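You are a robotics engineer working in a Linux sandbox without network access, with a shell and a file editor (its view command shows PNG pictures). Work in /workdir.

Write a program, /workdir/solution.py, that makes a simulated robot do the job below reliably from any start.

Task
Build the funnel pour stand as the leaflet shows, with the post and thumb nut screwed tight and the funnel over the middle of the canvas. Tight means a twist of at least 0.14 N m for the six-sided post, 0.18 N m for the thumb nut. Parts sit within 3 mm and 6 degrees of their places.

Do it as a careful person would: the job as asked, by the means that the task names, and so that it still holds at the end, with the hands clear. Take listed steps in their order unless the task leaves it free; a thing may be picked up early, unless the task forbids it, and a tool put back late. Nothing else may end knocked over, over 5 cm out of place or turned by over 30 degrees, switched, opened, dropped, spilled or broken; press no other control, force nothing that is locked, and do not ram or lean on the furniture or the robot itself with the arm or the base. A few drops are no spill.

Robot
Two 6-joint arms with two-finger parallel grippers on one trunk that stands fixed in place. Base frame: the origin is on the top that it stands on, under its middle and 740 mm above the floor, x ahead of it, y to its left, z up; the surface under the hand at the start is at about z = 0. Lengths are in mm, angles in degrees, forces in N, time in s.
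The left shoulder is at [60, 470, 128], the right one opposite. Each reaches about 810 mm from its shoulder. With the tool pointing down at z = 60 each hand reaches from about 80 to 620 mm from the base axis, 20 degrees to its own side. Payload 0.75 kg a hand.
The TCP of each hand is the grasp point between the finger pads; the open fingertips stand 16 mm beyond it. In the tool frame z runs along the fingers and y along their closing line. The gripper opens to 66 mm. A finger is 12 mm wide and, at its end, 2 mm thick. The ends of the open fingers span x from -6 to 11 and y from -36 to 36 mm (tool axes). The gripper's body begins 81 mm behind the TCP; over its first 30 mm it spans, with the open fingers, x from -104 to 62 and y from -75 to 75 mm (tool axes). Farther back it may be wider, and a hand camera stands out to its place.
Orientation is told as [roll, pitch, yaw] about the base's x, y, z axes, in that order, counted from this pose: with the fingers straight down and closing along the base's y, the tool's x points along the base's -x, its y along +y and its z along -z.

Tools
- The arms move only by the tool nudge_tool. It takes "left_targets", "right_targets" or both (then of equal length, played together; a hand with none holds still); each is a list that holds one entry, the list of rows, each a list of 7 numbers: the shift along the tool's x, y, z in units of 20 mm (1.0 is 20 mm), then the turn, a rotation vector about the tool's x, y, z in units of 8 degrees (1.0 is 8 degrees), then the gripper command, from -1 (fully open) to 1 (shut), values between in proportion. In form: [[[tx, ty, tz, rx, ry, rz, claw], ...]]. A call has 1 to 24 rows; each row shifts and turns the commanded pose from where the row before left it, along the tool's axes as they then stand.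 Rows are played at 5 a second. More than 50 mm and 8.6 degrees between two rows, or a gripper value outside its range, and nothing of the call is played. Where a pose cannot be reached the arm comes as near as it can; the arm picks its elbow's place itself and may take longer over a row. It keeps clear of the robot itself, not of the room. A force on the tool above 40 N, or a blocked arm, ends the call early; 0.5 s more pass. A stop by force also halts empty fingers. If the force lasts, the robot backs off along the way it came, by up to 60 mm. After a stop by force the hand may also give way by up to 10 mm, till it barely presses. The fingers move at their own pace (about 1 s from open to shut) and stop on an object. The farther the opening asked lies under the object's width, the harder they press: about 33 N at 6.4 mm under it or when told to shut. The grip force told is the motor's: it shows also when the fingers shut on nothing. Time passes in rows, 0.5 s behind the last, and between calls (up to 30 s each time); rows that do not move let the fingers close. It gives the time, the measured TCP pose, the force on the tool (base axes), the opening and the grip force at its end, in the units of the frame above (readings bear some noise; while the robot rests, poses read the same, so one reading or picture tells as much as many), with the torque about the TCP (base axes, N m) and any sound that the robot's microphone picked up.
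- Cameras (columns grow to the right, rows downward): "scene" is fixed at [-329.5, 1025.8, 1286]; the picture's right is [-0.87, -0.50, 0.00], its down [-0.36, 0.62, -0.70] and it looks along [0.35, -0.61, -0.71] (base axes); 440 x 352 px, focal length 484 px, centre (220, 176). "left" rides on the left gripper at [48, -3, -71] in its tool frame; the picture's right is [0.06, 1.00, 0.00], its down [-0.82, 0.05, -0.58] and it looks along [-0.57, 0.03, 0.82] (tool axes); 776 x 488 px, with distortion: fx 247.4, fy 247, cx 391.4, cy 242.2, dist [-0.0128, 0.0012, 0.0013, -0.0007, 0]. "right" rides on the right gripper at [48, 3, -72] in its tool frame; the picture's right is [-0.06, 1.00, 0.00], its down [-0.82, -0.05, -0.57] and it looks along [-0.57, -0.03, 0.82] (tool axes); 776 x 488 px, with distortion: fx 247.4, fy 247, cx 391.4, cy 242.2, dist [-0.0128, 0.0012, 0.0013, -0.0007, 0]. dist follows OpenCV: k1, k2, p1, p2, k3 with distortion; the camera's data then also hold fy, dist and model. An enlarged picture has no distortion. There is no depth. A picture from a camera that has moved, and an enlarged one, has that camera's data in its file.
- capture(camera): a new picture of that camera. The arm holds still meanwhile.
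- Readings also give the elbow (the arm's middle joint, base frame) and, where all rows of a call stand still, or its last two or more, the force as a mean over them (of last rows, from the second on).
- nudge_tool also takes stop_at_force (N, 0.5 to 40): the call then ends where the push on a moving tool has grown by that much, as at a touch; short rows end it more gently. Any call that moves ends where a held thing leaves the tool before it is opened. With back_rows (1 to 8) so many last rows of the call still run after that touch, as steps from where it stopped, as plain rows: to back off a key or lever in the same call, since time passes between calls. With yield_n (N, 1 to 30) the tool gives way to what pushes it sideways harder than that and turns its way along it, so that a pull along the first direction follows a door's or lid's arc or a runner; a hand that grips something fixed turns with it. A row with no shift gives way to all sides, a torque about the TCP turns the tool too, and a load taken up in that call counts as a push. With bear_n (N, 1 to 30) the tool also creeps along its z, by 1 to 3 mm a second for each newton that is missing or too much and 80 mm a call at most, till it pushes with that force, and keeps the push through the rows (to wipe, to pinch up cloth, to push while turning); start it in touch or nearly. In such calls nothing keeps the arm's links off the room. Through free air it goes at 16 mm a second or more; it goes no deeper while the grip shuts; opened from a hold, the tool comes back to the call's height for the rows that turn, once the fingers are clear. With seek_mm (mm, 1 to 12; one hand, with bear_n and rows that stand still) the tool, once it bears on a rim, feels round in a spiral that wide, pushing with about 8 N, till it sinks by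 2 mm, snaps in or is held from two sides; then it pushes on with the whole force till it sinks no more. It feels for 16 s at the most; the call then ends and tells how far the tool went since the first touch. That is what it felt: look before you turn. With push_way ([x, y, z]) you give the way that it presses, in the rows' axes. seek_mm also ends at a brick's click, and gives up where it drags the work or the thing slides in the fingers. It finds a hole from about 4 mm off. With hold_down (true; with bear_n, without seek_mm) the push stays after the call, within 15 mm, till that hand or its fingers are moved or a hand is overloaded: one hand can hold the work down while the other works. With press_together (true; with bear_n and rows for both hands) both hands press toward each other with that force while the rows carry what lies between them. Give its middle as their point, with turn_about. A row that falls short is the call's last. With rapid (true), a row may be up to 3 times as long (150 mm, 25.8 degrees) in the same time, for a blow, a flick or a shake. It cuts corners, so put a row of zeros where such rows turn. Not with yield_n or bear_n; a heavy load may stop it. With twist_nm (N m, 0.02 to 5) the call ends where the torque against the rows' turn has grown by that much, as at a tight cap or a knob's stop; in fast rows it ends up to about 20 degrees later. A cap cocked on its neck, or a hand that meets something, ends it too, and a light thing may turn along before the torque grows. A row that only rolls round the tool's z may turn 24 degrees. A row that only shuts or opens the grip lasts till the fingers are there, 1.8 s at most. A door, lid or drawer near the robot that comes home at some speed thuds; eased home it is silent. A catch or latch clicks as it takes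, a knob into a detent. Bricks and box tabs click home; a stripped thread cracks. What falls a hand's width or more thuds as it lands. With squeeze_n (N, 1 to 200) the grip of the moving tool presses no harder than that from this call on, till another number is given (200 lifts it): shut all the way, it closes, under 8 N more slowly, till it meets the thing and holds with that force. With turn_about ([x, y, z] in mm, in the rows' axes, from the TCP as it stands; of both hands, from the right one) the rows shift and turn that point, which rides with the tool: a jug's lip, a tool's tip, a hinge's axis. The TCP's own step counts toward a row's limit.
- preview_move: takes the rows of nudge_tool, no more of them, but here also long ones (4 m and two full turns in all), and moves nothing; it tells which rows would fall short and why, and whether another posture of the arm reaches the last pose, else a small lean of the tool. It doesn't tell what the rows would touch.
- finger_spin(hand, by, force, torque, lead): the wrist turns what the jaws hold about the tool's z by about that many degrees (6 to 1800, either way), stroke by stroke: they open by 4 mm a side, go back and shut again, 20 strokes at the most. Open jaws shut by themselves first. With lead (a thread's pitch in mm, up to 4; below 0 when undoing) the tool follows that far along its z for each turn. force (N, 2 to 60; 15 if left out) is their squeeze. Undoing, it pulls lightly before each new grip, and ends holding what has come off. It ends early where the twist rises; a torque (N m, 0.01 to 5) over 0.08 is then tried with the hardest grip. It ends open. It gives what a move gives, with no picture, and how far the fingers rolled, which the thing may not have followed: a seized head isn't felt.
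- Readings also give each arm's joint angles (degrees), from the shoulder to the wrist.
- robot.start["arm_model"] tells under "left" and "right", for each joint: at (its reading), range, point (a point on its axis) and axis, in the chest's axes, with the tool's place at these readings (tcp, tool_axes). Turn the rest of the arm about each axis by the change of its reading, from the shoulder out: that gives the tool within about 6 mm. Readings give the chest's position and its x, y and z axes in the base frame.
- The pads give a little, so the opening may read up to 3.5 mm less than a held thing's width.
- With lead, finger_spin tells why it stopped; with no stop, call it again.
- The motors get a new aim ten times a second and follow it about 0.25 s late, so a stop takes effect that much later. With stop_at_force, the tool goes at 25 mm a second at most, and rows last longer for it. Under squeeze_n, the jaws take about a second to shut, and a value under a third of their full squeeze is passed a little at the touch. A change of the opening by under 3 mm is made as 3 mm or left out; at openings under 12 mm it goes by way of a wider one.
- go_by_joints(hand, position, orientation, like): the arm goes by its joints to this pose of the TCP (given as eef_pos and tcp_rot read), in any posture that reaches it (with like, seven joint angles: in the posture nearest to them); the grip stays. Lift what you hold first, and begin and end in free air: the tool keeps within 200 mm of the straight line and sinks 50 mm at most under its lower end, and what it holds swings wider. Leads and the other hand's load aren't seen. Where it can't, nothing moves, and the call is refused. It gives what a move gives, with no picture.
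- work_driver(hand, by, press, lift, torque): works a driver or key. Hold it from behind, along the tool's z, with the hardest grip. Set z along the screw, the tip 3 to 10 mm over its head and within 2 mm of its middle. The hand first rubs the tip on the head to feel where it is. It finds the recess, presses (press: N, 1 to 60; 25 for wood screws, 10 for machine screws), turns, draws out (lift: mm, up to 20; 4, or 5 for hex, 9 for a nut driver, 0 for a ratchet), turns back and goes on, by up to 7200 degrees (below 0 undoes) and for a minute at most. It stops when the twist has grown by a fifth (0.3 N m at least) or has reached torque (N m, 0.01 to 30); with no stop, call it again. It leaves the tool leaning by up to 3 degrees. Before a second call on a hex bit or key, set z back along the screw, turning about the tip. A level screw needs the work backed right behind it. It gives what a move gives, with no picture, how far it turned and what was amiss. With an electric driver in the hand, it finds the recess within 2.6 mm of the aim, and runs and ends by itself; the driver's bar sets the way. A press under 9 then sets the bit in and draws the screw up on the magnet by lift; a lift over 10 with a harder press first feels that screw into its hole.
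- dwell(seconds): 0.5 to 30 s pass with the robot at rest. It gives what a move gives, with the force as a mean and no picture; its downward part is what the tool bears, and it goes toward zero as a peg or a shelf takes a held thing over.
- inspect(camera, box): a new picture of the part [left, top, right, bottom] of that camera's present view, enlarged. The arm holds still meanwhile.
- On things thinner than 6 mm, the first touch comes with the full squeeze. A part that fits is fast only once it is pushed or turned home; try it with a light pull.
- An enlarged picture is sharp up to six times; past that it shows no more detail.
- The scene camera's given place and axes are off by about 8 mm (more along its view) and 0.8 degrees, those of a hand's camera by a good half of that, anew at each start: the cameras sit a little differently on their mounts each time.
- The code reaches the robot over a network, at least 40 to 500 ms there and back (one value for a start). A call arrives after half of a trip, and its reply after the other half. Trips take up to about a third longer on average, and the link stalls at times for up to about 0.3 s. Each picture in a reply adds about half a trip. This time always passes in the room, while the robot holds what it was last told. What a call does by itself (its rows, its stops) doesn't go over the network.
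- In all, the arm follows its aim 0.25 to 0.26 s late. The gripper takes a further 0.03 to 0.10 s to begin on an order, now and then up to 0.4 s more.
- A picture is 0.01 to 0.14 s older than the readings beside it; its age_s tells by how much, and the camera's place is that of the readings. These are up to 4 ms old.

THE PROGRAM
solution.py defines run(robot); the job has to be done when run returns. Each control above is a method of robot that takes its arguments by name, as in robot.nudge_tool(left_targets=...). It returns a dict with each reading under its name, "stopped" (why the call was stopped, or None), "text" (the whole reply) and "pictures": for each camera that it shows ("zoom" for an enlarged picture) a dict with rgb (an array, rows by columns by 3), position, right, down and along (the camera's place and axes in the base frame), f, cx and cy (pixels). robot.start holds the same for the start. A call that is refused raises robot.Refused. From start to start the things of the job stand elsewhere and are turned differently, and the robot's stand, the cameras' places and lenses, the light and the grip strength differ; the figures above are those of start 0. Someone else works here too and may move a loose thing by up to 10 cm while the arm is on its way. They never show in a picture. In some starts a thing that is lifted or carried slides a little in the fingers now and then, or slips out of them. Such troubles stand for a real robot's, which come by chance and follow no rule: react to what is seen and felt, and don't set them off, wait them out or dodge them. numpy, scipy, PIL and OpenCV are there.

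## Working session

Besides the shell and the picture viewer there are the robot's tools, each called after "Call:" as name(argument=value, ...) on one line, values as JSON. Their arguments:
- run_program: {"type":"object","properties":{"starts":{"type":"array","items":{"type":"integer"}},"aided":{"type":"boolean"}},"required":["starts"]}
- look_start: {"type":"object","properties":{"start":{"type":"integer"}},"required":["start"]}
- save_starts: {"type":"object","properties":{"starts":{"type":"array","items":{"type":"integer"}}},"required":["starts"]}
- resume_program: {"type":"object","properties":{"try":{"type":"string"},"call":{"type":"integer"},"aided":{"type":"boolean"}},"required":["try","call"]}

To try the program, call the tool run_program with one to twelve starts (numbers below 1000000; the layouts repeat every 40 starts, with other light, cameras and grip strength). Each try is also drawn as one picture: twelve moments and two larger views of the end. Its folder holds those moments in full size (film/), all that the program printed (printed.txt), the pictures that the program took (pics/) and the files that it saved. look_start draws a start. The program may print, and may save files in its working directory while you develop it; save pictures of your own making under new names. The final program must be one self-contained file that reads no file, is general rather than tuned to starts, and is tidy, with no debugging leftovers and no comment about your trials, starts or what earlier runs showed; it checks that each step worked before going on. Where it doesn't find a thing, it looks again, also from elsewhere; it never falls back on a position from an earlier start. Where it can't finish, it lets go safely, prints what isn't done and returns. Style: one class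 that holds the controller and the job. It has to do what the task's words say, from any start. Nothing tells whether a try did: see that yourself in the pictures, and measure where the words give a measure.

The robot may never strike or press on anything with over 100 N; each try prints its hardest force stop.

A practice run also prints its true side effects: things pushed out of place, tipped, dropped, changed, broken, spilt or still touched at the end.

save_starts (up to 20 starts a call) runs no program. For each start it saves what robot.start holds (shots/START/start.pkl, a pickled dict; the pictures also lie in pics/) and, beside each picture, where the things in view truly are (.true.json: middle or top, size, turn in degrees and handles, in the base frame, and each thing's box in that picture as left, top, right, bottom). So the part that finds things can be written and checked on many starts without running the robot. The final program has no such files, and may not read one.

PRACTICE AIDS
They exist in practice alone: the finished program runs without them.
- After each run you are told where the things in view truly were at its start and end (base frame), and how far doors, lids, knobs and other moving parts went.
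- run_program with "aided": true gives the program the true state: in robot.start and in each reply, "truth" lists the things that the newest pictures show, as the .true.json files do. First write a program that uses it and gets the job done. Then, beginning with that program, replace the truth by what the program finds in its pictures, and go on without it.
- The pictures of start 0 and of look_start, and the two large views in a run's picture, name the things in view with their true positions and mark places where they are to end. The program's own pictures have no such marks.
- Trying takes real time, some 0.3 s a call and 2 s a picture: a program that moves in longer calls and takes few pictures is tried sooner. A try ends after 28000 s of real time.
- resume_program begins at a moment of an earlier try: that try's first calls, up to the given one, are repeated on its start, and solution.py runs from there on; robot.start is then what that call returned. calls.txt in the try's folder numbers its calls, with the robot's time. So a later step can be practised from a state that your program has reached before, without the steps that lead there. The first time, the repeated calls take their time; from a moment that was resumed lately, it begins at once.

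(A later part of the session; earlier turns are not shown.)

```bash
cd /workdir; sed -n 420,815p src/m_control.py
```

```text
        base, point, pose = part.seat
        return frame(self.pan.pose[:3, :3], apply(self.named(base).pose, point)) @ pose

    def entry_of(self, part):
        """Where the part comes to rest when it is put on: on its seat, or at the start of its thread."""
        return self.seat_of(part) @ shift((THREADS[part.name].travel if part.name in THREADS else 0) * Z)

    def feel_down(self, arm, goal, level):
        """Sinks in short steps, the wrist steering the part's foot; tells if it got to that level over the goal."""
        heights = 7 * [np.inf] + [(arm.tool - goal)[2, 3]]
        while heights[-1] > level and heights[-8 if heights[-1] > level + 7 else -6] - heights[-1] > 1.5:
            wrist = apply(arm.tool, -arm.links[2] * Z)
            foot = arm.held.pose[:3, 3] - wrist
            miss = ((goal - arm.tool) @ arm.grip)[:3, 3] * [0.6, 0.6, 0]
            self.glide(arm, shift(wrist - 1.5 * Z) @ swing(foot, foot + miss) @ shift(-wrist) @ arm.tool)
            heights.append((arm.tool - goal)[2, 3])
        return heights[-1] <= level

    def lower(self, arm, goal, mouth):
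        """Lowers what the hand holds through the mouth of its seat and home; tells whether it went."""
        def height():
            return (arm.tool - goal)[2, 3]

        self.settle(arm, shift((mouth + 14) * Z) @ goal, 1.5)
        self.glide(arm, shift((mouth + 8) * Z) @ goal, 3)
        for _ in range(3):
            level = height() if self.feel_down(arm, goal, mouth - 4) else -3
            while level > -3 and height() < level + 5:
                level = min(level, height()) - 12 if height() > 14 else -3
                self.glide(arm, shift(level * Z) @ goal, 3, touching=True)
            if height() < min(4.5, mouth / 2):
                return True
            if arm.held.name not in ("riser", "post", "sleeve", "ring arm"):
                break
            before = height()
            self.send(arm, np.zeros((3, 6)), bear_n=6, seek_mm=3, push_way=(-arm.tool[2, :3]).tolist())
            miss = (arm.tool - goal)[:3, 3] * [1, 1, 0]
            if height() > before - 1.5 or length(miss) > 5:
                break
            goal = shift(miss) @ goal
        return False

    def insert(self, arm, part, place):
        """Brings the held part over its seat, takes aim there and lowers it, a little aside if it doesn't go."""
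        grip = GRIPS[part.name]
        for aside in [0 * X, 0 * X, *turn(Z, heading(place[:3, 0]) + np.array([0, 180, 60, 240, 120, 300]))[:, :3, 0]]:
            hover = shift((grip.mouth + 18) * Z) @ tool_at_seat(place, arm.grip, self.entry_of(part), grip.period)
            if length(twist_of(inverse(arm.tool) @ hover)) > 20:
                self.travel(arm, hover)
            self.settle(arm, hover, 3)
            views = self.look(arm, part, 30)
            check(self.measure_grip(arm, views[-1:]), f"the {part.name} can't be made out in the fingers")
            self.track_base(part, views)
            goal = shift(aside) @ tool_at_seat(place, arm.grip, self.entry_of(part), grip.period)
            cost = strain(arm, goal) + crowding(self.scene(), grip.wide, goal)
            check(cost < np.inf, f"the {part.name} is held askew")
            if self.lower(arm, goal, grip.mouth):
                return
            self.glide(arm, shift((goal[2, 3] + grip.mouth + 12 - arm.tool[2, 3]) * Z) @ arm.tool, 5)
        raise Setback(f"the {part.name} won't go on")

    def set_down(self, arm, rest, place):
        """Leaves the held part at a resting pose on the table."""
        part, grip = arm.held, GRIPS[arm.held.name]
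        self.travel(arm, shift(20 * Z) @ tool_at_seat(place, arm.grip, rest, grip.period))
        self.measure_grip(arm, self.look(arm, part)[-1:])
        self.glide(arm, shift(-2 * Z) @ tool_at_seat(place, arm.grip, rest, grip.period), 3, touching=True)
        self.release(arm, grip.wide)

    def shove(self, plan, pinch, dip=0):
        """Pushes something, or pinches it with that force and draws it along; tells how the hand moved.

        With a dip, the fingers first feel that much deeper for the ground.
        The joints are soft, so their aim runs ahead of them till they follow.
        """
        arm, goal = check(plan, "there is no room for the hand").arm, plan.move @ plan.tool
        self.travel(arm, plan.tool @ BACK)
        self.set_gap(arm, plan.gap)
        self.settle(arm, plan.tool @ shift(-20 * Z), 1.2)
        self.glide(arm, plan.tool, 6)
        self.settle(arm, plan.tool, 1.5)
        if dip:
            self.glide(arm, shift(-dip * Z) @ plan.tool, 3, touching=True)
        elif pinch:
            goal = shift((arm.tool - goal)[2, 3] * Z) @ goal
        if pinch:
            self.set_gap(arm, 0, pinch)
        start, way = arm.tool, (goal - arm.tool)[:2, 3]
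        target, aim = joints_for(arm, goal), None
        for _ in range(14):
            rest = dot((goal - arm.tool)[:2, 3], unit(way))
            if rest < 0.15 + length(way) / 25 or not pinch and (arm.tool - goal)[2, 3] > 7:
                break
            if aim is None:
                aim = joints_for(arm, shift(2 * (dip or (goal - arm.tool)[2, 3]) * Z) @ arm.tool)
            share = min(0.8, 22 / rest, 1 / abs((target - arm.q) / LEAD).max())
            ahead = arm.q + np.clip(aim - arm.q + (target - arm.q) * share, -LEAD, LEAD)
            self.follow(arm, np.linspace(aim, ahead, 5), touching=True)
            check(arm.gap > 1, f"the {arm.hand} hand lost its hold")
            aim = None if self.reading["stopped"] else ahead
        return shift((arm.tool - start)[:3, 3] * [1, 1, 0])

    def free_hands(self):
        """Sets down what the hands hold, near by or else where it came from, and draws them back."""
        for arm in self.arms:
            if arm.held:
                self.lift(arm, 0)
                aside = arm.held.name in GRIPS and plan_put_aside(arm, self.scene())
                if aside:
                    self.set_down(arm, *aside)
                    continue
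                self.travel(arm, within_reach(arm, shift(60 * Z) @ arm.source, 0))
                self.glide(arm, arm.source, 3, touching=True)
            if not arm.parked:
                self.release(arm, min(arm.gap + 20, OPEN))

    def recover(self):
        """After a setback: frees the hands, and makes sure of the pan, of a part that fell and of the canvas."""
        self.free_hands()
        if self.pan:
            self.study_pan()
        if self.pan and self.pan.built:
            canvas, fallen = self.named("canvas"), self.fallen
            if fallen and self.canvas_laid:
                self.gauge(canvas)
            if fallen:
                self.study(fallen)
            self.fallen = None
            self.place_pan(30)
            if self.canvas_laid and (fallen or not canvas.built):
                self.install_canvas(1.2)

    # ------------------------------------------------------------ the steps of the job

    def place_pan(self, slack=8):
        """Slides the pan to where both arms can work on it."""
        for _ in range(9):
            goal = plan_pan_place(self.left, self.right, self.pan, self.things(*self.over(self.pan)), self.pan_yaw)
            way = length(twist_of(inverse(self.pan.pose) @ goal) * [1, 1, 0, 0, 0, 2])
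            if way < slack:
                break
            plan = plan_drag(self.arms, self.scene(self.pan), self.pan, between(self.pan.pose, goal, min(1, 90 / way)))
            self.carry(self.pan, self.shove(plan, 200, 3) @ self.pan.pose)
            self.release(plan.arm, plan.gap)
            self.study_pan()
        self.pan.built = True

    def on_seat(self, part):
        """Whether the part sits where it belongs; a threaded one anywhere along its thread."""
        miss = inverse(self.seat_of(part)) @ part.pose
        high = 2 + (THREADS[part.name].travel + GRIPS[part.name].mouth / 2 if part.name in THREADS else 1.5)
        turned = abs(wrap(heading(miss[:3, 0]), 90)) if part.name == "divider" else 0
        return length(miss[:2, 3]) < 6 and -9 < miss[2, 3] < high and angle(miss[:3, 2], Z) < 7 and turned < 4

    def install(self, part):
        """Moves a part onto its seat, by way of a new grasp if need be."""
        for _ in range(6):
            self.study(part)
            part.built = self.on_seat(part)
            if part.built:
                return
            seat = self.entry_of(part)
            plan = check(plan_move(self.arms, self.scene(part), part, seat), f"the {part.name} can't be grasped")
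            part.pose = plan.pose
            self.pick(plan.arm, part, plan.grasp)
            if plan.seat is not seat:
                self.set_down(plan.arm, plan.seat, plan.place)
                continue
            self.insert(plan.arm, part, plan.place)
            if part.name in THREADS and lean_of(plan.arm.tool) < 4:
                self.roll(plan.arm, 140 - plan.arm.q[5], twist_nm=FIRM)
            self.release(plan.arm, GRIPS[part.name].wide)
        raise Setback(f"the {part.name} doesn't stay on its seat")

    def install_riser(self, pin):
        """Puts on the pin the riser that is easiest to get at."""
        def room(riser):
            return self.scene(riser).tree.query(middle_of(riser) + 15 * Z)[0]

        loose = [part for part in self.parts if part.name == "riser" and not part.built]
        riser = max(loose, key=lambda riser: room(riser) + 1000 * (riser.seat is not None))
        riser.seat = "pan", pin, np.eye(4)
        self.install(riser)

    def move_canvas(self, canvas):
        """Pinches the canvas at an edge, and lays it on the risers, its far edge first."""
        props = props_under(self.scene(canvas), canvas)
        plans = (plan_canvas(arm, self.scene(canvas), canvas.pose, props, self.seat_of(canvas)) for arm in self.arms)
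        plan = check(len(props) and next(filter(None, plans), None), "the canvas can't be grasped")
        arm, (_, tilt) = plan.arm, plan.pick
        self.travel(arm, shift(-4 * Z) @ canvas_stances(canvas.pose, plan.grasp, props, tilt)[0] @ BACK)
        self.confirm(arm, canvas)
        under, holding = canvas_stances(canvas.pose, plan.grasp, props, tilt)
        self.settle(arm, shift(-4 * Z) @ under @ shift(-35 * Z), 1.5)
        self.glide(arm, shift(-4 * Z) @ under, 6)
        self.glide(arm, between(under, holding, 0.5), 4, touching=True)
        self.take_hold(arm, canvas, 17)
        arm.grip = inverse(plan.grasp)
        self.glide(arm, shift(25 * Z) @ holding, 5)
        arm.width = arm.gap

        spin, tilt = inverse(self.seat_of(canvas)) @ plan.place[0], plan.place[1]

        def stances():
            seat = self.seat_of(canvas)
            short = shift(-8 * unit((seat @ spin @ plan.grasp)[:3, 2]))
            return canvas_stances(short @ seat @ spin, inverse(arm.grip), riser_tops(short @ seat), tilt, True)

        self.travel(arm, shift(22 * Z) @ stances()[1])
        views = self.look(arm)
        self.measure_grip(arm, views)
        under, holding = stances()
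        self.settle(arm, shift(10 * Z) @ holding, 1.2)
        self.glide(arm, holding, 3, touching=True)
        arm.held = None
        self.set_gap(arm, OPEN)
        self.glide(arm, under, 3)
        self.glide(arm, shift(-5 * Z) @ under, 3)
        self.back_off(arm)
        canvas.pose, canvas.built = self.seat_of(canvas), True

    def install_canvas(self, slack=0.8):
        """Lays the canvas on the risers, if it isn't there, and centres it."""
        canvas = self.named("canvas")
        for _ in range(4):
            if not canvas.built:
                self.study(canvas)
            if self.on_risers(canvas) and self.centre_canvas(canvas, slack):
                self.canvas_laid = True
                return
            self.move_canvas(canvas)
        raise Setback("the canvas doesn't stay on the risers")

    def on_risers(self, canvas):
        miss = inverse(self.seat_of(canvas)) @ canvas.pose
        canvas.built = length(miss[:2, 3]) < 30 and abs(miss[2, 3]) < 4 and abs(wrap(heading(miss[:3, 0]), 180)) < 25
        return canvas.built

    def centre_canvas(self, canvas, slack):
        """Nudges the canvas till it is centred and square; tells whether it is still on the risers.

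        A push that fell short is made that much longer the next time.
        """
        beyond, side = np.zeros(4), None
        for attempt in range(12):
            self.gauge(canvas)
            if not self.on_risers(canvas):
                return False
            seat = self.seat_of(canvas)
            canvas.pose = canvas.pose @ turn(Z, 180 * round(heading((inverse(seat) @ canvas.pose)[:3, 0]) / 180))
            miss, gaps = twist_of(inverse(seat) @ canvas.pose), standing_out(canvas.pose, seat)
            if length(miss[:2]) < slack + attempt / 8 and abs(miss[5]) < 2:
                return True
            if side is not None:
                beyond[side] += np.clip(0.8 * gaps[side].mean(), -2, 2)
            side = gaps.max(1).argmax()
            plan = plan_push(self.arms, self.scene(canvas), seat @ SIDES[side], gaps[side].max() + 6, beyond[side])
            if not plan and length(miss[:2]) < 3 and abs(miss[5]) < 5:
                return True
            self.shove(plan, 0)
            canvas.pose = shift(gaps[side].mean() * unit(plan.move[:3, 3])) @ canvas.pose
            self.release(plan.arm, plan.gap)
        raise Setback("the canvas won't come to its place")

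    def snug(self, arm):
        """Turns the wrist on in small steps till it bears the twist of a tight part; tells if it came near that."""
        start, twists_felt = arm.q[5], [0]
        while twists_felt[-1] < TIGHT and arm.q[5] < start + 25 and len(twists_felt) < 20:
            self.send(arm, np.outer([1, 0, 0, 0], [0, 0, 0, 0, 0, 0.8 + 5 * (TIGHT - twists_felt[-1])]))
            twists_felt.append(-dot(self.reading[arm.hand + "_wrist_torque"], arm.tool[:3, 2]))
        return max(twists_felt) > TIGHT - 0.04

    def tighten(self, part):
        """Screws a part down stroke by stroke till it is tight. The fingers open while they still bear the twist.

        A grip beside the axis swings the hand round it, so the next grip is taken midway along that swing.
        """
        thread, grip, home = THREADS[part.name], GRIPS[part.name], self.seat_of(part)[:3, 3]
        above, near = np.clip(part.pose[2, 3] - home[2], 0, thread.travel), part.facing is not None
        arm = min(self.arms, key=lambda arm: length(arm.shoulder - home) - 25 * (arm is self.right))

        def stance(facing):
            return shift(home + above * Z) @ turn(Z, facing) @ grip.plain

        facings = (part.facing if near else heading(part.pose[:3, 0])) + np.arange(0, 360, thread.flats)
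        facing = facings[abs(joints_for(arm, stance(facings))[:, 5] + 125).argmin()]
        self.travel(arm, within_reach(arm, shift(25 * Z) @ stance(facing), 0))
        self.confirm(arm, part)
        self.set_gap(arm, 48)
        home[:2] = middle_of(part)[:2]
        for _ in range(int(2 * 360 * thread.travel / thread.pitch / thread.stroke)):
            self.settle(arm, stance(facing))
            self.set_gap(arm, 0)
            check(abs(arm.gap - grip.width) < 6, f"the fingers missed the {part.name}")
            start, wound = arm.tool, arm.q[5]
            tight = (near or self.roll(arm, thread.stroke, twist_nm=FIRM)) and self.snug(arm)
            home[:2], facing, near = (start + arm.tool)[:2, 3] / 2, heading(-arm.tool[:3, 0]), False
            self.set_gap(arm, 48)
            if tight:
                part.pose, part.facing = shift(self.seat_of(part)[:3, 3]) @ turn(Z, facing), facing
                self.release(arm, 48)
                return
            above = max(above - (arm.q[5] - wound) / 360 * thread.pitch, 0)
            self.glide(arm, shift(5 * Z) @ arm.tool)
            self.roll(arm, -thread.flats * round((arm.q[5] + 125) / thread.flats))
            facing = heading(-arm.tool[:3, 0])
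        raise Setback(f"the {part.name} doesn't come tight")

    def screw_on(self, part):
        self.install(part)
        self.tighten(part)
        self.study(part)
        check(abs((part.pose - self.seat_of(part))[2, 3]) < 3, f"the {part.name} isn't down")

    def ring_offset(self):
        """By how much the ring, or the funnel in it, is turned anticlockwise from over the canvas's middle."""
        ring, funnel, canvas = map(self.named, ("ring arm", "funnel", "canvas"))
        self.gauge(ring, *[funnel] * funnel.built)
        foot = self.seat_of(ring)[:3, 3]
        centre = funnel.pose[:3, 3] - ring.pose[:3, 3] if funnel.built else ring.pose[:3, 0]
        return wrap(heading(centre) - heading((canvas.pose + self.seat_of(canvas))[:3, 3] / 2 - foot))

    def turn_ring(self, aim, slack):
        """Turns the ring arm till its ring, or the funnel in it, lies that far anticlockwise of the canvas's middle.

        Each turn allows for the last one's miss. A long anticlockwise turn loosens the threads, so it is followed up.
        """
        ring, nut, beyond, aimed = self.named("ring arm"), self.named("nut"), 0, False
        riders = [thing for thing in map(self.named, ("ring arm", "funnel", "divider")) if thing.built]
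        for attempt in range(14):
            offset = self.ring_offset() - aim
            if abs(offset) < slack + attempt / 20:
                return
            beyond += aimed * np.clip(0.8 * offset, -1.5, 1.5)
            aimed = -5 < offset < 20
            move = turn_about(ring.pose[:3, 3], Z, -np.clip(offset + beyond, -20, 20))
            plan = plan_ring_turn(self.arms, self.scene(*riders), ring.pose, 20 if len(riders) > 1 else 2, move)
            self.shove(plan, 15)
            for rider in riders:
                rider.pose = move @ rider.pose
            self.release(plan.arm, plan.gap)
            if offset < -5 and nut.built:
                self.tighten(nut)
        raise Setback("the ring arm won't come to its place")

    def install_ring(self):
        """Puts the ring arm on and aligns it, allowing for how far the nut will drag it along."""
        self.install(self.named("ring arm"))
        self.turn_ring(NUT_DRAG, 2.5)

    def look_over(self):
        """A last check of what can shift, and the mending of it."""
        self.install_canvas(1.6)
        self.turn_ring(0, 1)
        self.install(self.named("divider"))

    def withdraw(self):
        check(not any(arm.held for arm in self.arms), "a hand isn't free")
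        for arm in self.arms:
            self.park(arm)

    def persist(self, step, mend):
        """Tries a step several times, mending things in between; tells whether it succeeded."""
        for attempt in range(8):
            try:
                if attempt:
                    mend()
                step()
                self.balks = []
                return True
            except (Setback, self.robot.Refused, ValueError) as trouble:
                print("Setback:", trouble)
                self.balks += [arm.tool for arm in self.arms if not arm.parked]
        return False

    def build(self):
        part = self.named
        todo = [("finding the parts", self.survey), ("placing the pan", self.place_pan),
                *((f"riser {k + 1}", lambda k=k: self.install_riser(PINS[k])) for k in range(4)),
                ("the canvas", self.install_canvas),
                ("the post", lambda: self.screw_on(part("post"))),
                ("the sleeve", lambda: self.install(part("sleeve"))),
                ("the ring arm", self.install_ring),
                ("the thumb nut", lambda: self.screw_on(part("nut"))),
                ("the ring arm's turn", lambda: self.turn_ring(0, 0.7)),
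                ("the funnel", lambda: self.install(part("funnel"))),
                ("the divider", lambda: self.install(part("divider"))),
                ("the last check", self.look_over)]
        while todo and self.persist(todo[0][1], self.recover):
            todo.pop(0)
        self.persist(self.withdraw, self.free_hands)
        print("Not done: " + ", ".join(what for what, _ in todo) if todo else "The stand is built.")


def run(robot):
    FunnelStand(robot).build()
```

```bash
cd /workdir; cat src/f_plan.py
```

```text
# ---------------------------------------------------------------- room to move

# The gripper's body as boxes in the tool's frame; the robot's trunk and shoulders as points in the base frame.
BODY = np.array([[(-20, 20), (-75, 75), (-107, -81)], [(-32, 32), (-75, 75), (-109, -104)],
                 [(-35, 20), (-22, 22), (-140, -95)], [(-110, -35), (-22, 22), (-148, -103)],
                 [(40, 66), (-20, 20), (-104, -71)], [(-35, 35), (-35, 35), (-235, -140)]], float)
BODY_POINTS = np.vstack([grid(*(np.linspace(*ends, 4) for ends in box)).reshape(-1, 3) for box in BODY])
FINGER_PLANES = np.unique(ConvexHull(FINGER.corners).equations.round(5), axis=0)
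ROBOT = np.vstack([skin_points(rod(radius, 0, height), 12) + (x, y, 0) for x, y, radius, height in
                   ((0, 0, 58, 110), (-25, 0, 40, 260), (60, 470, 105, 190), (60, -470, 105, 190))])
BACK = shift(-45 * Z)
PINCH = 12
SIDES = turn(Z, steps(0, 270, 90)) @ shift([(75, 0, 0), (50, 0, 0)] * 2)


def make_scene(things, cloths, balks):
    """What the hand has to keep clear of: the things that lie flat as a ground, all else as points.

    The walls are where no part can lie; the balks are tool poses at which something went wrong.
    """
    def skins(things):
        return [apply(thing.pose, thing.skin[thing.skin[:, 2] > FLOOR + 1] if thing.name == "pan" else thing.skin)
                for thing in things]

    flats = [thing for thing in things if thing.name in ("board", "pan")]
    walls = np.vstack([ROBOT, *skins(thing for thing in things if thing.name == "leaflet")])
    points = np.vstack([cloths, walls, *skins(thing for thing in things if thing.name not in ("board", "leaflet"))])
    return Record(flats=flats, walls=walls[:, :2], points=points, tree=cKDTree(points), balks=balks)


def ground(scene, points):
    """The height of the table, the board or the pan's floor under each point."""
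    height = np.zeros(len(points))
    for flat in scene.flats:
        over = (abs(apply(inverse(flat.pose), points)) < flat.shape.corners.max(0) + 2)[:, :2].all(1)
        height = np.maximum(height, over * min(flat.shape.corners[:, 2].max(), FLOOR))
    return height


def sunk(scene, thing):
    """How far the thing would reach into the ground."""
    corners = apply(thing.pose, thing.shape.corners)
    foot = corners[corners[:, 2].argmin()]
    return ground(scene, np.array([foot, middle_of(thing)])).min() - foot[2]


def hand_distance(points, tool, gap):
    """How near the hand comes to the points, up to 25 mm."""
    points = apply(inverse(tool), points)
    points = points[(abs(points - (-22, 0, -110)) < (113, 100, 152)).all(1)]
    body = points[points[:, 2] < -46]
    body = (abs(body[:, None] - BODY.mean(2)) - np.ptp(BODY, axis=2) / 2).max(2).min(initial=25)
    points[:, 1] = abs(points[:, 1]) - gap / 2
    return min(body, (points @ FINGER_PLANES[:, :3].T + FINGER_PLANES[:, 3]).max(1).min(initial=25))


def clearance(scene, tool, gap):
    """How near the hand comes to the things around it, and to the ground."""
    finger = FINGER.corners + gap / 2 * Y
    corners = apply(tool, np.vstack([finger, finger * [1, -1, 1], BODY_POINTS]))
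    corners = corners[corners[:, 2] < 40]
    return hand_distance(scene.points, tool, gap), (corners[:, 2] - ground(scene, corners)).min(initial=25)


def crowding(scene, gap, *tools, wanted=9):
    """The cost of too little room around the hand in any of these poses, and of a balk; infinite if it would touch."""
    cost = 0
    for tool in tools:
        beside, below = clearance(scene, tool, gap)
        if min(beside, below) < 1.2:
            return np.inf
        cost = max(cost, (3 * max(1 - beside / wanted, 0)) ** 2 + max(3 - below, 0) ** 2)
    misses = [twist_of(inverse(balk) @ tools[0]) for balk in scene.balks]
    return cost + sum(4 * max(1 - length(miss[3:]) / 40, 0) for miss in misses if length(miss[:3]) < 70)


def strain(arm, *tools):
    """The cost of coming near the arm's limits in any of these poses; infinite out of reach."""
    joints = joints_for(arm, np.array(np.broadcast_arrays(*tools)))
    spare = np.where(np.ptp(joints, axis=0).max(-1) < 90, leeway(arm, joints).min(0), -1)
    return np.where(spare > 2, (np.maximum(18 - spare, 0) / 6) ** 2, np.inf)


def lean_of(tools):
    return angle(tools[..., :3, 2], -Z)


def cheapest(costs, extra):
    """The index at which the costs plus an extra cost, dearer to reckon, are least, and that sum."""
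    best, least = None, np.inf
    for index in zip(*np.unravel_index(np.argsort(costs, axis=None), costs.shape)):
        if costs[index] >= least:
            break
        total = costs[index] + extra(*index)
        if total < least:
            best, least = index, total
    return best, least


def within_reach(arm, tool, spare=6):
    """The pose, leant outward and then drawn toward the shoulder as far as the stretched arm needs."""
    for step in range(48):
        if joints_for(arm, tool)[2] - arm.crank + min(arm.offsets[2], 0) > 15 + spare:
            break
        inward = unit((arm.shoulder - tool[:3, 3]) * [1, 1, 0])
        tool = (turn_about(tool[:3, 3], np.cross(Z, inward), 2) if step < 8 else shift(8 * inward)) @ tool
    return tool


def widest_gap(scene, tool, gap):
    """How far beyond that gap the fingers can open, and draw back, without coming near anything."""
    def room(gap):
        return min(5, *clearance(scene, tool, gap), *clearance(scene, tool @ BACK, gap))

    least = room(gap) - 0.3
    while gap < OPEN and room(gap + 3) > least:
        gap = min(gap + 3, OPEN)
    return gap


def route(arm, scene, goal):
    """Joint angles that lead to the goal by the lowest way with room, else by the roomiest; None if all touch."""
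    load = apply(arm.grip, arm.held.skin[::3]) if arm.held else np.zeros((0, 3))

    def room(tool):
        points = apply(tool, load)
        beside, below = scene.tree.query(points, distance_upper_bound=25)[0], points[:, 2] - ground(scene, points)
        return min(*clearance(scene, tool, arm.gap), beside.min(initial=25), below.min(initial=25))

    def climb(tool, height):
        rises = np.linspace(0, height - tool[2, 3], 2 + int(abs(height - tool[2, 3]) / 60))[1:]
        return [within_reach(arm, shift(rise * Z) @ tool) for rise in rises if rise > 0]

    best, most, ends = None, -np.inf, (room(arm.tool), room(goal))
    for height in (0, 80, 110, 140, 170, 200, 230, 260, 300, 350):
        stages = [*climb(arm.tool, height), *climb(goal, height)[::-1], goal]
        corners = np.clip([arm.q, *joints_for(arm, np.array(stages))], *(arm.limits + (3, -3)).T)
        tools = true_tool(arm, np.vstack([np.linspace(a, b, 2 + int((abs(b - a) * (5, 4, 3, 2, 2, 1)).max() / 10))
                                          for a, b in zip(corners, corners[1:])]))
        away = [length(tools[:, :3, 3] - end[:3, 3]) + angle(tools[:, :3, 0], end[:3, 0]) / 2
                for end in (arm.tool, goal)]
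        wanted = np.minimum(18, np.minimum(ends[0] + away[0] / 7, ends[1] + away[1] / 7) - 2)
        rooms = np.array([room(tool) for tool in tools])
        spare = (rooms - wanted).min() - height / 500
        if spare > most and (rooms > np.minimum(wanted - 2, 3)).all():
            best, most = list(corners[1:]), spare
        if most > -height / 500:
            break
    return best


# ---------------------------------------------------------------- choosing poses

def sight(arm, point, yaw, lean, distance):
    """The tool pose from which the hand's camera has the point in the clear part of its picture."""
    tool = tool_pose((0, 0, 0), yaw, lean, yaw)
    return shift(point - apply(tool, arm.mount[:3, 3] + distance * unit((-0.2, 0, 1)))) @ tool


def plan_sight(arm, scene, blockers, marks, distance, eyes):
    """A pose near the present one that shows the marks well, and from another side than these eyes did."""
    point = marks.mean(0)
    tools = np.array([sight(arm, point, yaw, lean, distance * more)
                      for yaw in steps(0, 330, 30) for lean in (-10, 10, 25, 40) for more in (1, 1.25)])
    joints, rays = joints_for(arm, tools), (tools @ arm.mount)[:, :3, 3] - point
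    costs = strain(arm, tools) + abs(joints - arm.q).max(1) / 100 + length(rays) / 100 + (angle(rays, Z) / 40) ** 2
    for eye in eyes:
        costs += (np.maximum(45 - angle(rays, eye - point), 0) / 10) ** 2

    def extra(k):
        hidden = ~in_sight(viewpoint(arm, joints[k], OPEN), marks, blockers)
        return hidden.sum() + crowding(scene, OPEN, tools[k], wanted=25)

    best, _ = cheapest(costs, extra)
    return tools[best] if best else within_reach(arm, sight(arm, point, 0, 0, 400))


def plan_transfer(arm, scene, thing, seat, mouth):
    """The best grasp for moving a part onto a seat, and the tool's pose there; None if the arm can't."""
    grip = GRIPS[thing.name]
    picks, own = thing.pose @ grip.grasps, apply(thing.pose, thing.skin)
    costs = grip.costs + strain(arm, picks, picks @ BACK, shift(50 * Z) @ picks) + (lean_of(picks) / 40) ** 2
    usable = (costs < np.inf) & (lean_of(picks) < 80) & (abs(picks[:, 2, 1]) < 0.75)
    grasps, picks = grip.grasps[usable], picks[usable]
    places = seat @ turn(Z, np.arange(0, 360, grip.period or 15)) @ grasps[:, None]
    costs = (costs[usable, None] + strain(arm, places, shift((mouth + 18) * Z) @ places, places @ shift(-25 * Z))
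             + (lean_of(places) / 35) ** 2 + (np.maximum(lean_of(places) - 55, 0) / 6) ** 2 * (mouth > 0))
    roll = joints_for(arm, places)[..., 5]
    costs += ((roll + 120) / 100) ** 2 if thing.name in THREADS and mouth else (roll / 200) ** 2

    @cache
    def taking(k):
        if hand_distance(own, picks[k], grip.wide) < 2:
            return np.inf
        return (crowding(scene, grip.wide, picks[k], picks[k] @ shift(-20 * Z))
                + crowding(scene, OPEN, picks[k] @ BACK) / 2)

    @cache
    def placing(*numbers):
        tool = np.reshape(numbers, (4, 4))
        above = shift(mouth / 2 * Z) @ tool, shift(mouth * Z) @ tool
        return crowding(scene, grip.wide, tool, tool @ shift(-25 * Z), *above, wanted=6)

    best, cost = cheapest(costs, lambda k, n: taking(k) + (taking(k) < np.inf and placing(*places[k, n].round(3).flat)))
    return best and Record(arm=arm, pose=thing.pose, grasp=grasps[best[0]], place=places[best], seat=seat, cost=cost)


def best_plan(plans):
    return min(filter(None, plans), key=lambda plan: plan.cost, default=None)


def free_spots(scene, near, radius, count):
    """Level places with room for a thing of that radius and for the hand, best near the given point."""
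    spots = grid(steps(140, 470, 15), steps(-450, 450, 15), [0]).reshape(-1, 3)
    levels = np.array([ground(scene, spots + (radius + 5) * way) for way in turn(Z, steps(0, 315, 45))[:, :3, 0]])
    spots[:, 2] = levels[0]
    room = cKDTree(scene.points[:, :2]).query(spots[:, :2])[0] - radius
    costs = length(spots - near) / 100 + (np.maximum(70 - room, 0) / 20) ** 2
    costs[(np.ptp(levels, axis=0) > 0) | (levels[0] >= FLOOR) | (room < 12)] = np.inf
    chosen = []
    while len(chosen) < count and costs.min() < np.inf:
        chosen.append(spots[costs.argmin()])
        costs[length(spots - chosen[-1]) < 70] = np.inf
    return chosen


def rests_at(thing, spot, arm):
    """Poses in which a part can be left at the spot: standing, or lying with its top toward the arm."""
    return [shift(spot) @ resting(thing.shape, turn(Z, heading(arm.shoulder - spot) + yaw) @ turn(Y, tilt))
            for tilt in GRIPS[thing.name].rests for yaw in ((0, -70, 70) if tilt else (0,))]


def plan_move(arms, scene, thing, seat):
    """The best first move toward the seat: straight onto it, or to a rest where the part can be grasped anew."""
    def transfer(arms, pose, goal, mouth):
        twins = [pose] + [pose @ turn_about(thing.shape.middle, X, 180)] * (thing.name == "sleeve")
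        return best_plan(plan_transfer(arm, scene, make_thing(thing.name, twin), goal, mouth)
                         for arm in arms for twin in twins)

    best = transfer(arms, thing.pose, seat, GRIPS[thing.name].mouth)
    if best and best.cost < 12:
        return best
    for spot in free_spots(scene, middle_of(thing), thing.shape.radius, 5):
        arm = min(arms, key=lambda arm: length(arm.shoulder - spot))
        for rest in rests_at(thing, spot, arm):
            first = transfer([arm], thing.pose, rest, 0)
            then = first and transfer(arms, rest, seat, GRIPS[thing.name].mouth)
            if then:
                first.cost += then.cost + 3
                best = best_plan([best, first])
        if best and best.cost < 18:
            break
    return best


def plan_put_aside(arm, scene):
    """A resting pose near by for the part that the arm holds, and the tool's pose there; None if there is none."""
    part, wide = arm.held, GRIPS[arm.held.name].wide
    for spot in free_spots(scene, middle_of(part), part.shape.radius, 8):
        rests = np.vstack([turn_about(spot, Z, yaw) @ rests_at(part, spot, arm) for yaw in steps(0, 330, 30)])
        rests = (rests[:, None] @ turn(Z, steps(0, 330, 30))).reshape(-1, 4, 4)
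        places = rests @ inverse(arm.grip)
        best, _ = cheapest(strain(arm, places, places @ BACK) + (lean_of(places) / 20) ** 2,
                           lambda k: crowding(scene, wide, shift(3 * Z) @ places[k], places[k] @ BACK))
        if best:
            return rests[best], places[best]
    return None


def tool_at_seat(tool, grip, seat, period):
    """The pose, turned least from the tool's, at which a part held with that grip sits on the seat."""
    tool = swing((tool @ grip)[:3, 2], seat[:3, 2]) @ tool
    if period:
        tool = turn(seat[:3, 2], -wrap(heading((inverse(seat) @ tool @ grip)[:3, 0]), period)) @ tool
    return shift(seat[:3, 3] - (tool @ grip)[:3, 3]) @ tool


def canvas_stances(pose, grasp, props, tilt, laying=False):
    """Two poses at a resting canvas: with the open lower finger at its edge, and holding it on its farthest prop.

    The hand is too wide to lie level so near the table, so it comes at a tilt.
    Let go at a steep one, the canvas would slide.
    """
    way = unit(grasp[:3, 2] * [1, 1, 0])
    edge, prop = grasp[:3, 3] * [1, 1, 0] - PINCH * way, way * dot(apply(inverse(pose), props), way).max()
    return (pose @ turn_about(edge, np.cross(Z, way), tilt) @ shift((OPEN / 2 - 8) * Z) @ grasp,
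            pose @ turn_about(prop, np.cross(Z, way), min(tilt, 20) if laying else tilt) @ grasp)


def riser_tops(seat):
    return apply(seat @ shift(-MIDDLE), (PINS[:, None] + 11.5 * turn(Z, steps(0, 330, 30))[:, :3, 0]).reshape(-1, 3))


def props_under(scene, canvas):
    """The points on which the canvas rests."""
    corners = apply(canvas.pose, canvas.shape.corners)
    under = (abs(apply(inverse(canvas.pose), scene.points)) < (75, 50, 5)).all(1)
    return np.vstack([scene.points[under], corners[corners[:, 2] < ground(scene, corners) + 4]])


def plan_canvas(arm, scene, pose, props, seat):
    """The best pinch for moving the canvas from its props onto the risers, and the tilts; None if the arm can't."""
    choices = grid(steps(0, 270, 90), steps(-30, 30, 10), steps(-40, 40, 10), (-90, 90)).reshape(-1, 4)
    side, skew, aside, roll = choices[(choices[:, 0] % 180 > 0) | (abs(choices[:, 2]) < 30)].T
    grasps = (turn(Z, side) @ shift(np.c_[np.where(side % 180, -50, -75), aside, np.full(len(side), 8)])
              @ turn(Z, skew) @ shift(PINCH * X) @ turn(Y, 90) @ turn(Z, roll))

    def stance(poses, grasp, props, laying):
        options = [(pose, tilt) for pose in poses for tilt in steps(15, 30 if laying else 35, 5)]
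        under, holding = np.swapaxes([canvas_stances(pose, grasp, props, tilt, laying) for pose, tilt in options], 0, 1)
        under = shift(-4 * Z) @ under
        costs = strain(arm, under, under @ BACK, holding, shift(40 * Z) @ holding)
        best, cost = cheapest(costs + [(tilt / 20) ** 2 for _, tilt in options], lambda k: (
            crowding(scene, OPEN, under[k], under[k] @ BACK) + crowding(scene, 16, holding[k])))
        return best and options[best[0]], cost

    @cache
    def ends(k):
        pick, cost = stance([pose], grasps[k], props, False)
        place, more = stance([seat, seat @ turn(Z, 180)], grasps[k], riser_tops(seat), True) if pick else (None, 0)
        return Record(arm=arm, grasp=grasps[k], pick=pick, place=place, cost=costs[k] + cost + more)

    costs = (skew / 15) ** 2 + (aside / 20) ** 2
    best, _ = cheapest(costs, lambda k: ends(k).cost - costs[k])
    return best and ends(best[0])


def plan_shove(arms, scene, tools, move, gap, costs=0):
    """The arm, and the one of these tool poses, from which the move (in the base frame) is easiest to make."""
    costs = costs + (lean_of(tools) / 25) ** 2 + [strain(arm, tools, tools @ BACK, move @ tools) for arm in arms]
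    best, _ = cheapest(costs, lambda _, k: crowding(scene, gap, tools[k], tools[k] @ BACK, move @ tools[k]))
    return best and Record(arm=arms[best[0]], tool=tools[best[1]], move=move, gap=gap)


def pan_strain(left, right, poses):
    """How hard the pins, the stud and the canvas's middle are to work at, for each place of the pan."""
    def beyond(points, centre, limit, sign=1):
        places = (poses[..., None, :2, :2] @ np.atleast_2d(points)[:, :2, None])[..., 0] + poses[..., None, :2, 3]
        return np.maximum(sign * (length(places - centre[:2]) - limit), 0).max(-1)

    return ((beyond(STUD, right.shoulder, 485) / 15) ** 2 + (beyond(MIDDLE, right.shoulder, 525) / 30) ** 2
            + (beyond(PINS, left.shoulder, 555) / 30) ** 2
            + (beyond(PINS, np.zeros(2), 155, -1) / 15) ** 2 + (beyond(STUD, np.zeros(2), 190, -1) / 10) ** 2)


def plan_pan_place(left, right, pan, things, yaw):
    """The place, on a free straight way and turned little from that yaw, at which both arms can do their work best."""
    low = np.vstack([ROBOT] + [apply(thing.pose, thing.skin) for thing in things])
    low = low[(low[:, 2] < 25) & (length(low - pan.pose[:3, 3]) < 420)]
    moves = grid(steps(-240, 60, 5), steps(-80, 80, 4), steps(-20, 20, 5)).reshape(-1, 3)
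    poses = shift(moves * [1, 1, 0]) @ pan.pose @ turn(Z, moves[:, 2])

    def room(pose):
        return abs(apply(inverse(pose), low)[:, :2]).max(1).min() - 110

    def extra(k):
        way = length(moves[k] * [1, 1, 2])
        for share in (1, 0.5, 0.25, 0.75, 0.1):
            if room(between(pan.pose, poses[k], share)) < min(10, now + share * way / 8 - 1):
                return np.inf
        return 0

    now = room(pan.pose)
    costs = (pan_strain(left, right, poses) + length(moves * [1, 1, 4]) / 80 + 0.5 * moves.any(1)
             + np.maximum(abs(wrap(heading(poses[:, :3, 0]) - yaw)) - 20, 0) ** 2)
    return poses[cheapest(costs, extra)[0]]


def plan_drag(arms, scene, pan, goal):
    """The best pinch on the rim for sliding the pan to the goal: where the force has to act, and pulling if it can."""
    side, along, spin, lean = grid(steps(0, 270, 90), steps(-90, 90, 10), (0, 180), steps(-30, 30, 15)).reshape(-1, 4).T
    tips = turn(Z, side) @ shift(np.c_[along, np.full(len(side), 108.5), 12.5 + abs(lean) / 12])
    tools, move = pan.pose @ tips @ turn(Z, spin) @ turn(Y, lean) @ DOWN @ shift(-13.5 * Z), goal @ inverse(pan.pose)
    twist, spots = twist_of(inverse(pan.pose) @ goal), tips[:, :2, 3]
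    way = unit(twist[:2])
    aside = spots @ [way[1], -way[0]] - 85 ** 2 * twist[5] * RAD / max(length(twist[:2]), 5)
    costs = (aside / 15) ** 2 + 1.5 * (spots @ way < 0) + 99 * (length((move @ tools)[:, :2, 3]) < 145)
    return plan_shove(arms, scene, tools, move, 24, costs)


def standing_out(pose, goal):
    """How far each side of the canvas stands out from the goal, at two points."""
    return np.array([apply(inverse(goal @ side) @ pose @ side, [-30 * Y, 30 * Y])[:, 0] for side in SIDES])


def plan_push(arms, scene, side, start, beyond):
    """Two open fingertips that push from so far outside of where a side of the canvas belongs to so far beyond it."""
    spin, lean = grid((180, 0), steps(0, 45, 15)).reshape(-1, 2).T
    tools = shift(7 * Z) @ turn(Y, lean) @ turn(Z, spin) @ DOWN @ shift(-16 * Z)
    edges = np.linspace(*FINGER.ends.swapaxes(0, 1), 120).reshape(-1, 3)
    fronts = np.array([points[points[:, 2] < 16, 0].min() for points in (apply(tool, edges) for tool in tools)])
    tools = side @ shift(np.outer(start - fronts, X)) @ tools
    return plan_shove(arms, scene, tools, shift(-(start + beyond) * side[:3, 0]), 56, spin == 0)


def plan_ring_turn(arms, scene, pose, height, move):
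    """A grip round the ring arm's ring, or round the funnel at that height in it, for making the move."""
    spin, lean = grid((0, 180), steps(-30, 30, 15)).reshape(-1, 2).T
    tools = pose @ shift((105, 0, height)) @ turn(Z, spin) @ turn(Y, lean) @ DOWN @ shift(-12 * Z)
    return plan_shove(arms, scene, tools, move, OPEN)
```

```bash
cd /workdir; cat src/c_parts.py; cat dev/mk.py; cat dev/acc.py; cat dev/ev.py
```

```text
# ---------------------------------------------------------------- the things of the job
# A colour class maps red, blue and light (see log_colour) to a fit from 0 to 1.

WOOD = np.array([0.09, -0.19, 5.25])
COLOURS = {
    "slate": lambda red, blue, light: ramp(blue - red, -0.2, 0.15),
    "grey": lambda red, blue, light: band(blue - red, -0.22, -0.08, 0.1, 0.17) * ramp(light, 4.2, 4.5),
    "white": lambda red, blue, light: band(blue - red, -0.22, -0.08, 0.07, 0.19) * ramp(light, 4.3, 4.8),
    "steel": lambda red, blue, light: band(blue - red, -0.28, -0.12, 0.4, 0.6),
    "black": lambda red, blue, light: ramp(light, 4.55, 4.15) * ramp(abs(blue - red), 0.5, 0.3),
    "blue": lambda red, blue, light: ramp(blue - red, 0.35, 0.75),
    "yellow": lambda red, blue, light: ramp(red - blue * 2.5, 0.9, 1.7) * ramp(red + blue * 0.6, 0.05, -0.1),
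    "red": lambda red, blue, light: ramp(red, 0.3, 0.65),
    "cloth": lambda red, blue, light: np.maximum(ramp(red, 0.25, 0.4), ramp(blue, -0.35, -0.5)),
}
FINGER_SECTIONS = [(16.5, (-3, 8), (0, 2.5)), (-44, (-27, 29), (3, 26)), (-81, (-22, 27), (5, 26))]
FINGER = hull([(x, y, z) for z, xs, ys in FINGER_SECTIONS for x in xs for y in ys])
FINGERS = [(side, hull(FINGER.corners * [1, side, 1])) for side in (1, -1)]
OPEN = 66
# In the pan's frame: the height of its floor, its pins and its stud, and the canvas's middle.
FLOOR = 8
PINS = np.array([(-60, 11, FLOOR), (60, 11, FLOOR), (-60, -61, FLOOR), (60, -61, FLOOR)], float)
STUD = np.array([0, 80, FLOOR], float)
MIDDLE = PINS.mean(0)
RIM = np.delete(grid((-75, 0, 75), (-50, 0, 50), [16]).reshape(-1, 3), 4, 0)
TRAY = lathe([(0, 0), (155.6, 0), (155.6, 16), (151.3, 16), (151.3, FLOOR), (0, FLOOR)], 4, 45)
PEGS = joined(*(moved(lathe([(0, 0), (4, 0), (4, 10.3), (2.3, 12), (0, 12)], 16), shift(pin)) for pin in PINS),
              moved(lathe([(0, 0), (3.7, 0), (3.7, 13.2), (3, 14), (0, 14)], 16), shift(STUD)))


def make_kind(shape, colour=None, tilts=(0,), period=360, spins=(0,), levels=(1, 6)):
    """A kind of thing: its shape and colour, and the tilts, turns and heights at which it may rest."""
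    def rest(pose, level):
        return shift((level - apply(pose, shape.corners)[:, 2].min()) * Z - apply(pose, centre) * [1, 1, 0]) @ pose

    skin = skin_points(shape, np.clip(shape.radius / 40, 3, 7))
    centre = skin.mean(0)
    rests = [[turn(Z, yaw) @ turn(Y, tilt) @ turn(Z, spin) for yaw in yaws for spin in spins] for tilt in tilts
             for yaws in (np.arange(0, 360, 10).reshape(4, -1) if tilt % 180 else [np.arange(0, period, 10)])]
    rests = [np.array([rest(pose, level) for pose in poses for level in levels]) for poses in rests]
    widths = length(shape.corners[:, :2])
    waist = shape.corners[widths > 0.8 * widths.max(), 2]
    return Record(shape=shape, colour=COLOURS.get(colour), skin=skin, rests=rests, tilts=tilts, period=period,
                  flip=turn_about((waist.min() + waist.max()) / 2 * Z, X, 180))


KINDS = {
    "board": make_kind(block((-125, 125), (-110, 110), (0, 6)), "slate", period=10, levels=[0]),
    "tray": make_kind(TRAY, "grey", period=90, levels=[0]),
    "pegs": make_kind(PEGS),
    "pan": make_kind(joined(TRAY, PEGS), "grey"),
    "leaflet": make_kind(hull([(x, y, z) for x, z in ((-93, 0), (93, 0), (0, 265)) for y in (-210, 210)]), "white"),
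    "cover": make_kind(block((-110, 110), (-110, 110), (0, 35))),
    "holder": make_kind(tube(20.3, 29, 0, 56)),
    "block": make_kind(block((-50, 50), (-20, 20), (0, 35))),
    "peg": make_kind(rod(4, 0, 14, 12)),
    "riser": make_kind(lathe([(0, 14), (4.3, 14), (4.3, 0), (14, 0), (14, 4.5), (12.35, 4.5), (11.55, 30), (0, 30)]),
                       "white", (0, 21, 94, 180), 10),
    "canvas": make_kind(block((-75, 75), (-50, 50), (0, 16)), "white", period=180, levels=(4, 41)),
    "post": make_kind(joined(rod(12, 0, 68, 6),
                             lathe([(0, 68), (5, 68), (5, 137), (3.7, 137), (3.7, 151), (0, 151)], 20)),
                      "steel", (0, 90), 60, [30], [6]),
    "sleeve": make_kind(tube(5.3, 10, 0, 50), "black", (0, 72, 90), 10),
    "ring arm": make_kind(joined(tube(5.3, 12, 0, 20), moved(tube(20, 28, 0, 8), shift(105 * X)),
                                 block((10, 79), (-7, 7), (0, 8)), block((10, 71), (-4, 4), (8, 17))),
                          "blue", (0, 180)),
    "nut": make_kind(joined(tube(4.4, 14.65, 5, 15), tube(4.4, 8.5, 0, 5)), "yellow", (0, 35, 90, 180), 10),
    "funnel": make_kind(lathe([(4, 0), (6, 0), (6, 18), (19.2, 40.5), (19.2, 50), (28, 50), (28, 74),
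                               (25, 74), (25, 53), (17, 53), (17, 41), (4, 18)]),
                        "red", (0, 68, 180), 10, levels=(1, 6, 12)),
    "divider": make_kind(joined(block((-23.4, 23.4), (-1.5, 1.5), (0, 21)), block((-1.5, 1.5), (-23.4, 23.4), (0, 21)),
                                lathe([(0, 21), (4, 21), (4, 29), (7, 29), (7, 43), (0, 43)], 24)),
                         "yellow", (0, 16, 40, 115), 90, (0, 45)),
}


def make_thing(name, pose, seat=None):
    """A thing of that kind. It is built once it is on its seat; facing is how the hand stood when it came tight."""
    return Record(name=name, pose=pose, seat=seat, built=False, facing=None, **vars(KINDS[name]))


def middle_of(thing):
    return apply(thing.pose, thing.shape.middle)


def make_grip(width, squeeze, heights, depths, mouth, rests, period=0, flats=15):
    """How a part is taken: across that width, at one of the heights on its axis, so far toward the fingertips.

    It has to be lowered by mouth onto its seat, can be put aside at the tilts in rests,
    looks the same after a turn by period (0 if its turn doesn't matter), and has its flats so far apart.
    """
    height, depth, spin, tilt = grid(heights, depths, steps(0, 345, 15), steps(-120, 120, 7.5)).reshape(-1, 4).T
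    grasps = shift(height[:, None] * Z) @ turn(Z, spin) @ turn(Y, tilt) @ DOWN @ shift(-depth[:, None] * Z)
    costs = abs(height - heights[0]) / 10 + abs(depth - depths[0]) / 4 + (tilt / 40) ** 2 + 8 * (spin % flats > 0)
    return Record(width=width, wide=min(width + 12, OPEN), squeeze=squeeze, grasps=grasps, costs=costs, mouth=mouth,
                  rests=rests, period=period, plain=shift(heights[0] * Z) @ DOWN @ shift(-depths[0] * Z))


GRIPS = {
    "riser": make_grip(24.5, 200, [17], [7, 10, 12], 12, (0, 94)),
    "post": make_grip(21, 200, [62], [13], 9, (0, 90), flats=60),
    "sleeve": make_grip(20, 20, [32, 22], [4, 9, 12], 83, (0, 90)),
    "ring arm": make_grip(24, 200, [12], [9], 33, (0,), 360),
    "nut": make_grip(28.5, 200, [10], [9, 12], 5, (0, 90)),
    "funnel": make_grip(55.5, 20, [62], [6, 10], 25, (68,)),
    "divider": make_grip(14, 200, [36], [8], 21, (0,), 90),
}
THREADS = {"post": Record(travel=5.3, pitch=1.25, flats=60, stroke=240),
           "nut": Record(travel=8, pitch=1.25, flats=45, stroke=225)}
"""mk.py [RUN CALL] [until=N] [files]: the logged build; with RUN and CALL it resumes from that step's snapshot"""
import sys,build
a=sys.argv[1:]; extra=''
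if a and a[0][0].isdigit(): extra+='RESUME = %r, %s\n'%tuple(a[:2]); a=a[2:]
for x in a: extra+='_J.until = %s\n'%x[6:] if x.startswith('until=') else open('/workdir/dev/'+x).read()
open('/workdir/solution.py','w').write("import os\nos.environ['OMP_NUM_THREADS']=os.environ['OPENBLAS_NUM_THREADS']='1'\n"+build.source()+open('/workdir/dev/tail.py').read()+extra)
import numpy as np
def report(rows):
    for s,(px,py,pa),(cx,cy,ca),(fx,fy),(dx,dy,da),(rx,ry,ra),(ox,oy) in rows:
        a=np.radians(pa); R=np.array([[np.cos(a),np.sin(a)],[-np.sin(a),np.cos(a)]]); L=lambda x,y:R@[x-px,y-py]
        w=lambda v,p:(v+p/2)%p-p/2
        c,f,d=(L(*p)-[0,-25] for p in((cx,cy),(fx,fy),(dx,dy)))
        print(s,'canvas %.1f (%+d deg)'%(np.hypot(*c),w(ca-pa,180)),'funnel %.1f'%np.hypot(*f),'over canvas %.1f'%np.hypot(*(f-c)),'divider %.1f (%+d deg)'%(np.hypot(*d),w(da-pa,90)),'ring %.1f (%+d deg)'%(np.hypot(*(L(rx,ry)-[0,20])),w(ra-pa,360)),'post %.1f'%np.hypot(*(L(ox,oy)-[0,80])), 'div local',d.round(1),'canvas local',c.round(1))
"""ev.py GLOB: end accuracy from the last truths (aided runs)"""
from R import *
import glob,os,sys
for run in sorted(map(os.path.basename,glob.glob('/workdir/runs/'+sys.argv[1]))):
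    T=truths(run); t=T[max(T)]
    try:
        c,f,d=(true_local(t,n) for n in('small canvas','pouring funnel','funnel divider'))
        txt=open('/workdir/runs/%s/out.txt'%run).read()
        print(run,'canvas',c[0],'%.0f'%c[1],'funnel',f[0],'f-c %.1f'%length(f[0]-c[0]),'ring %.0f'%true_local(t,'ring arm')[1],'div %.0f'%d[1],'nudges',txt.count('shove 15.0'),'pushes',txt.count('shove 0.0'),'drags',txt.count('shove 200'),'snug',[l.split(' T ')[1][:4] for l in txt.splitlines() if 'snug True' in l])
    except Exception as e: print(run,e)
```

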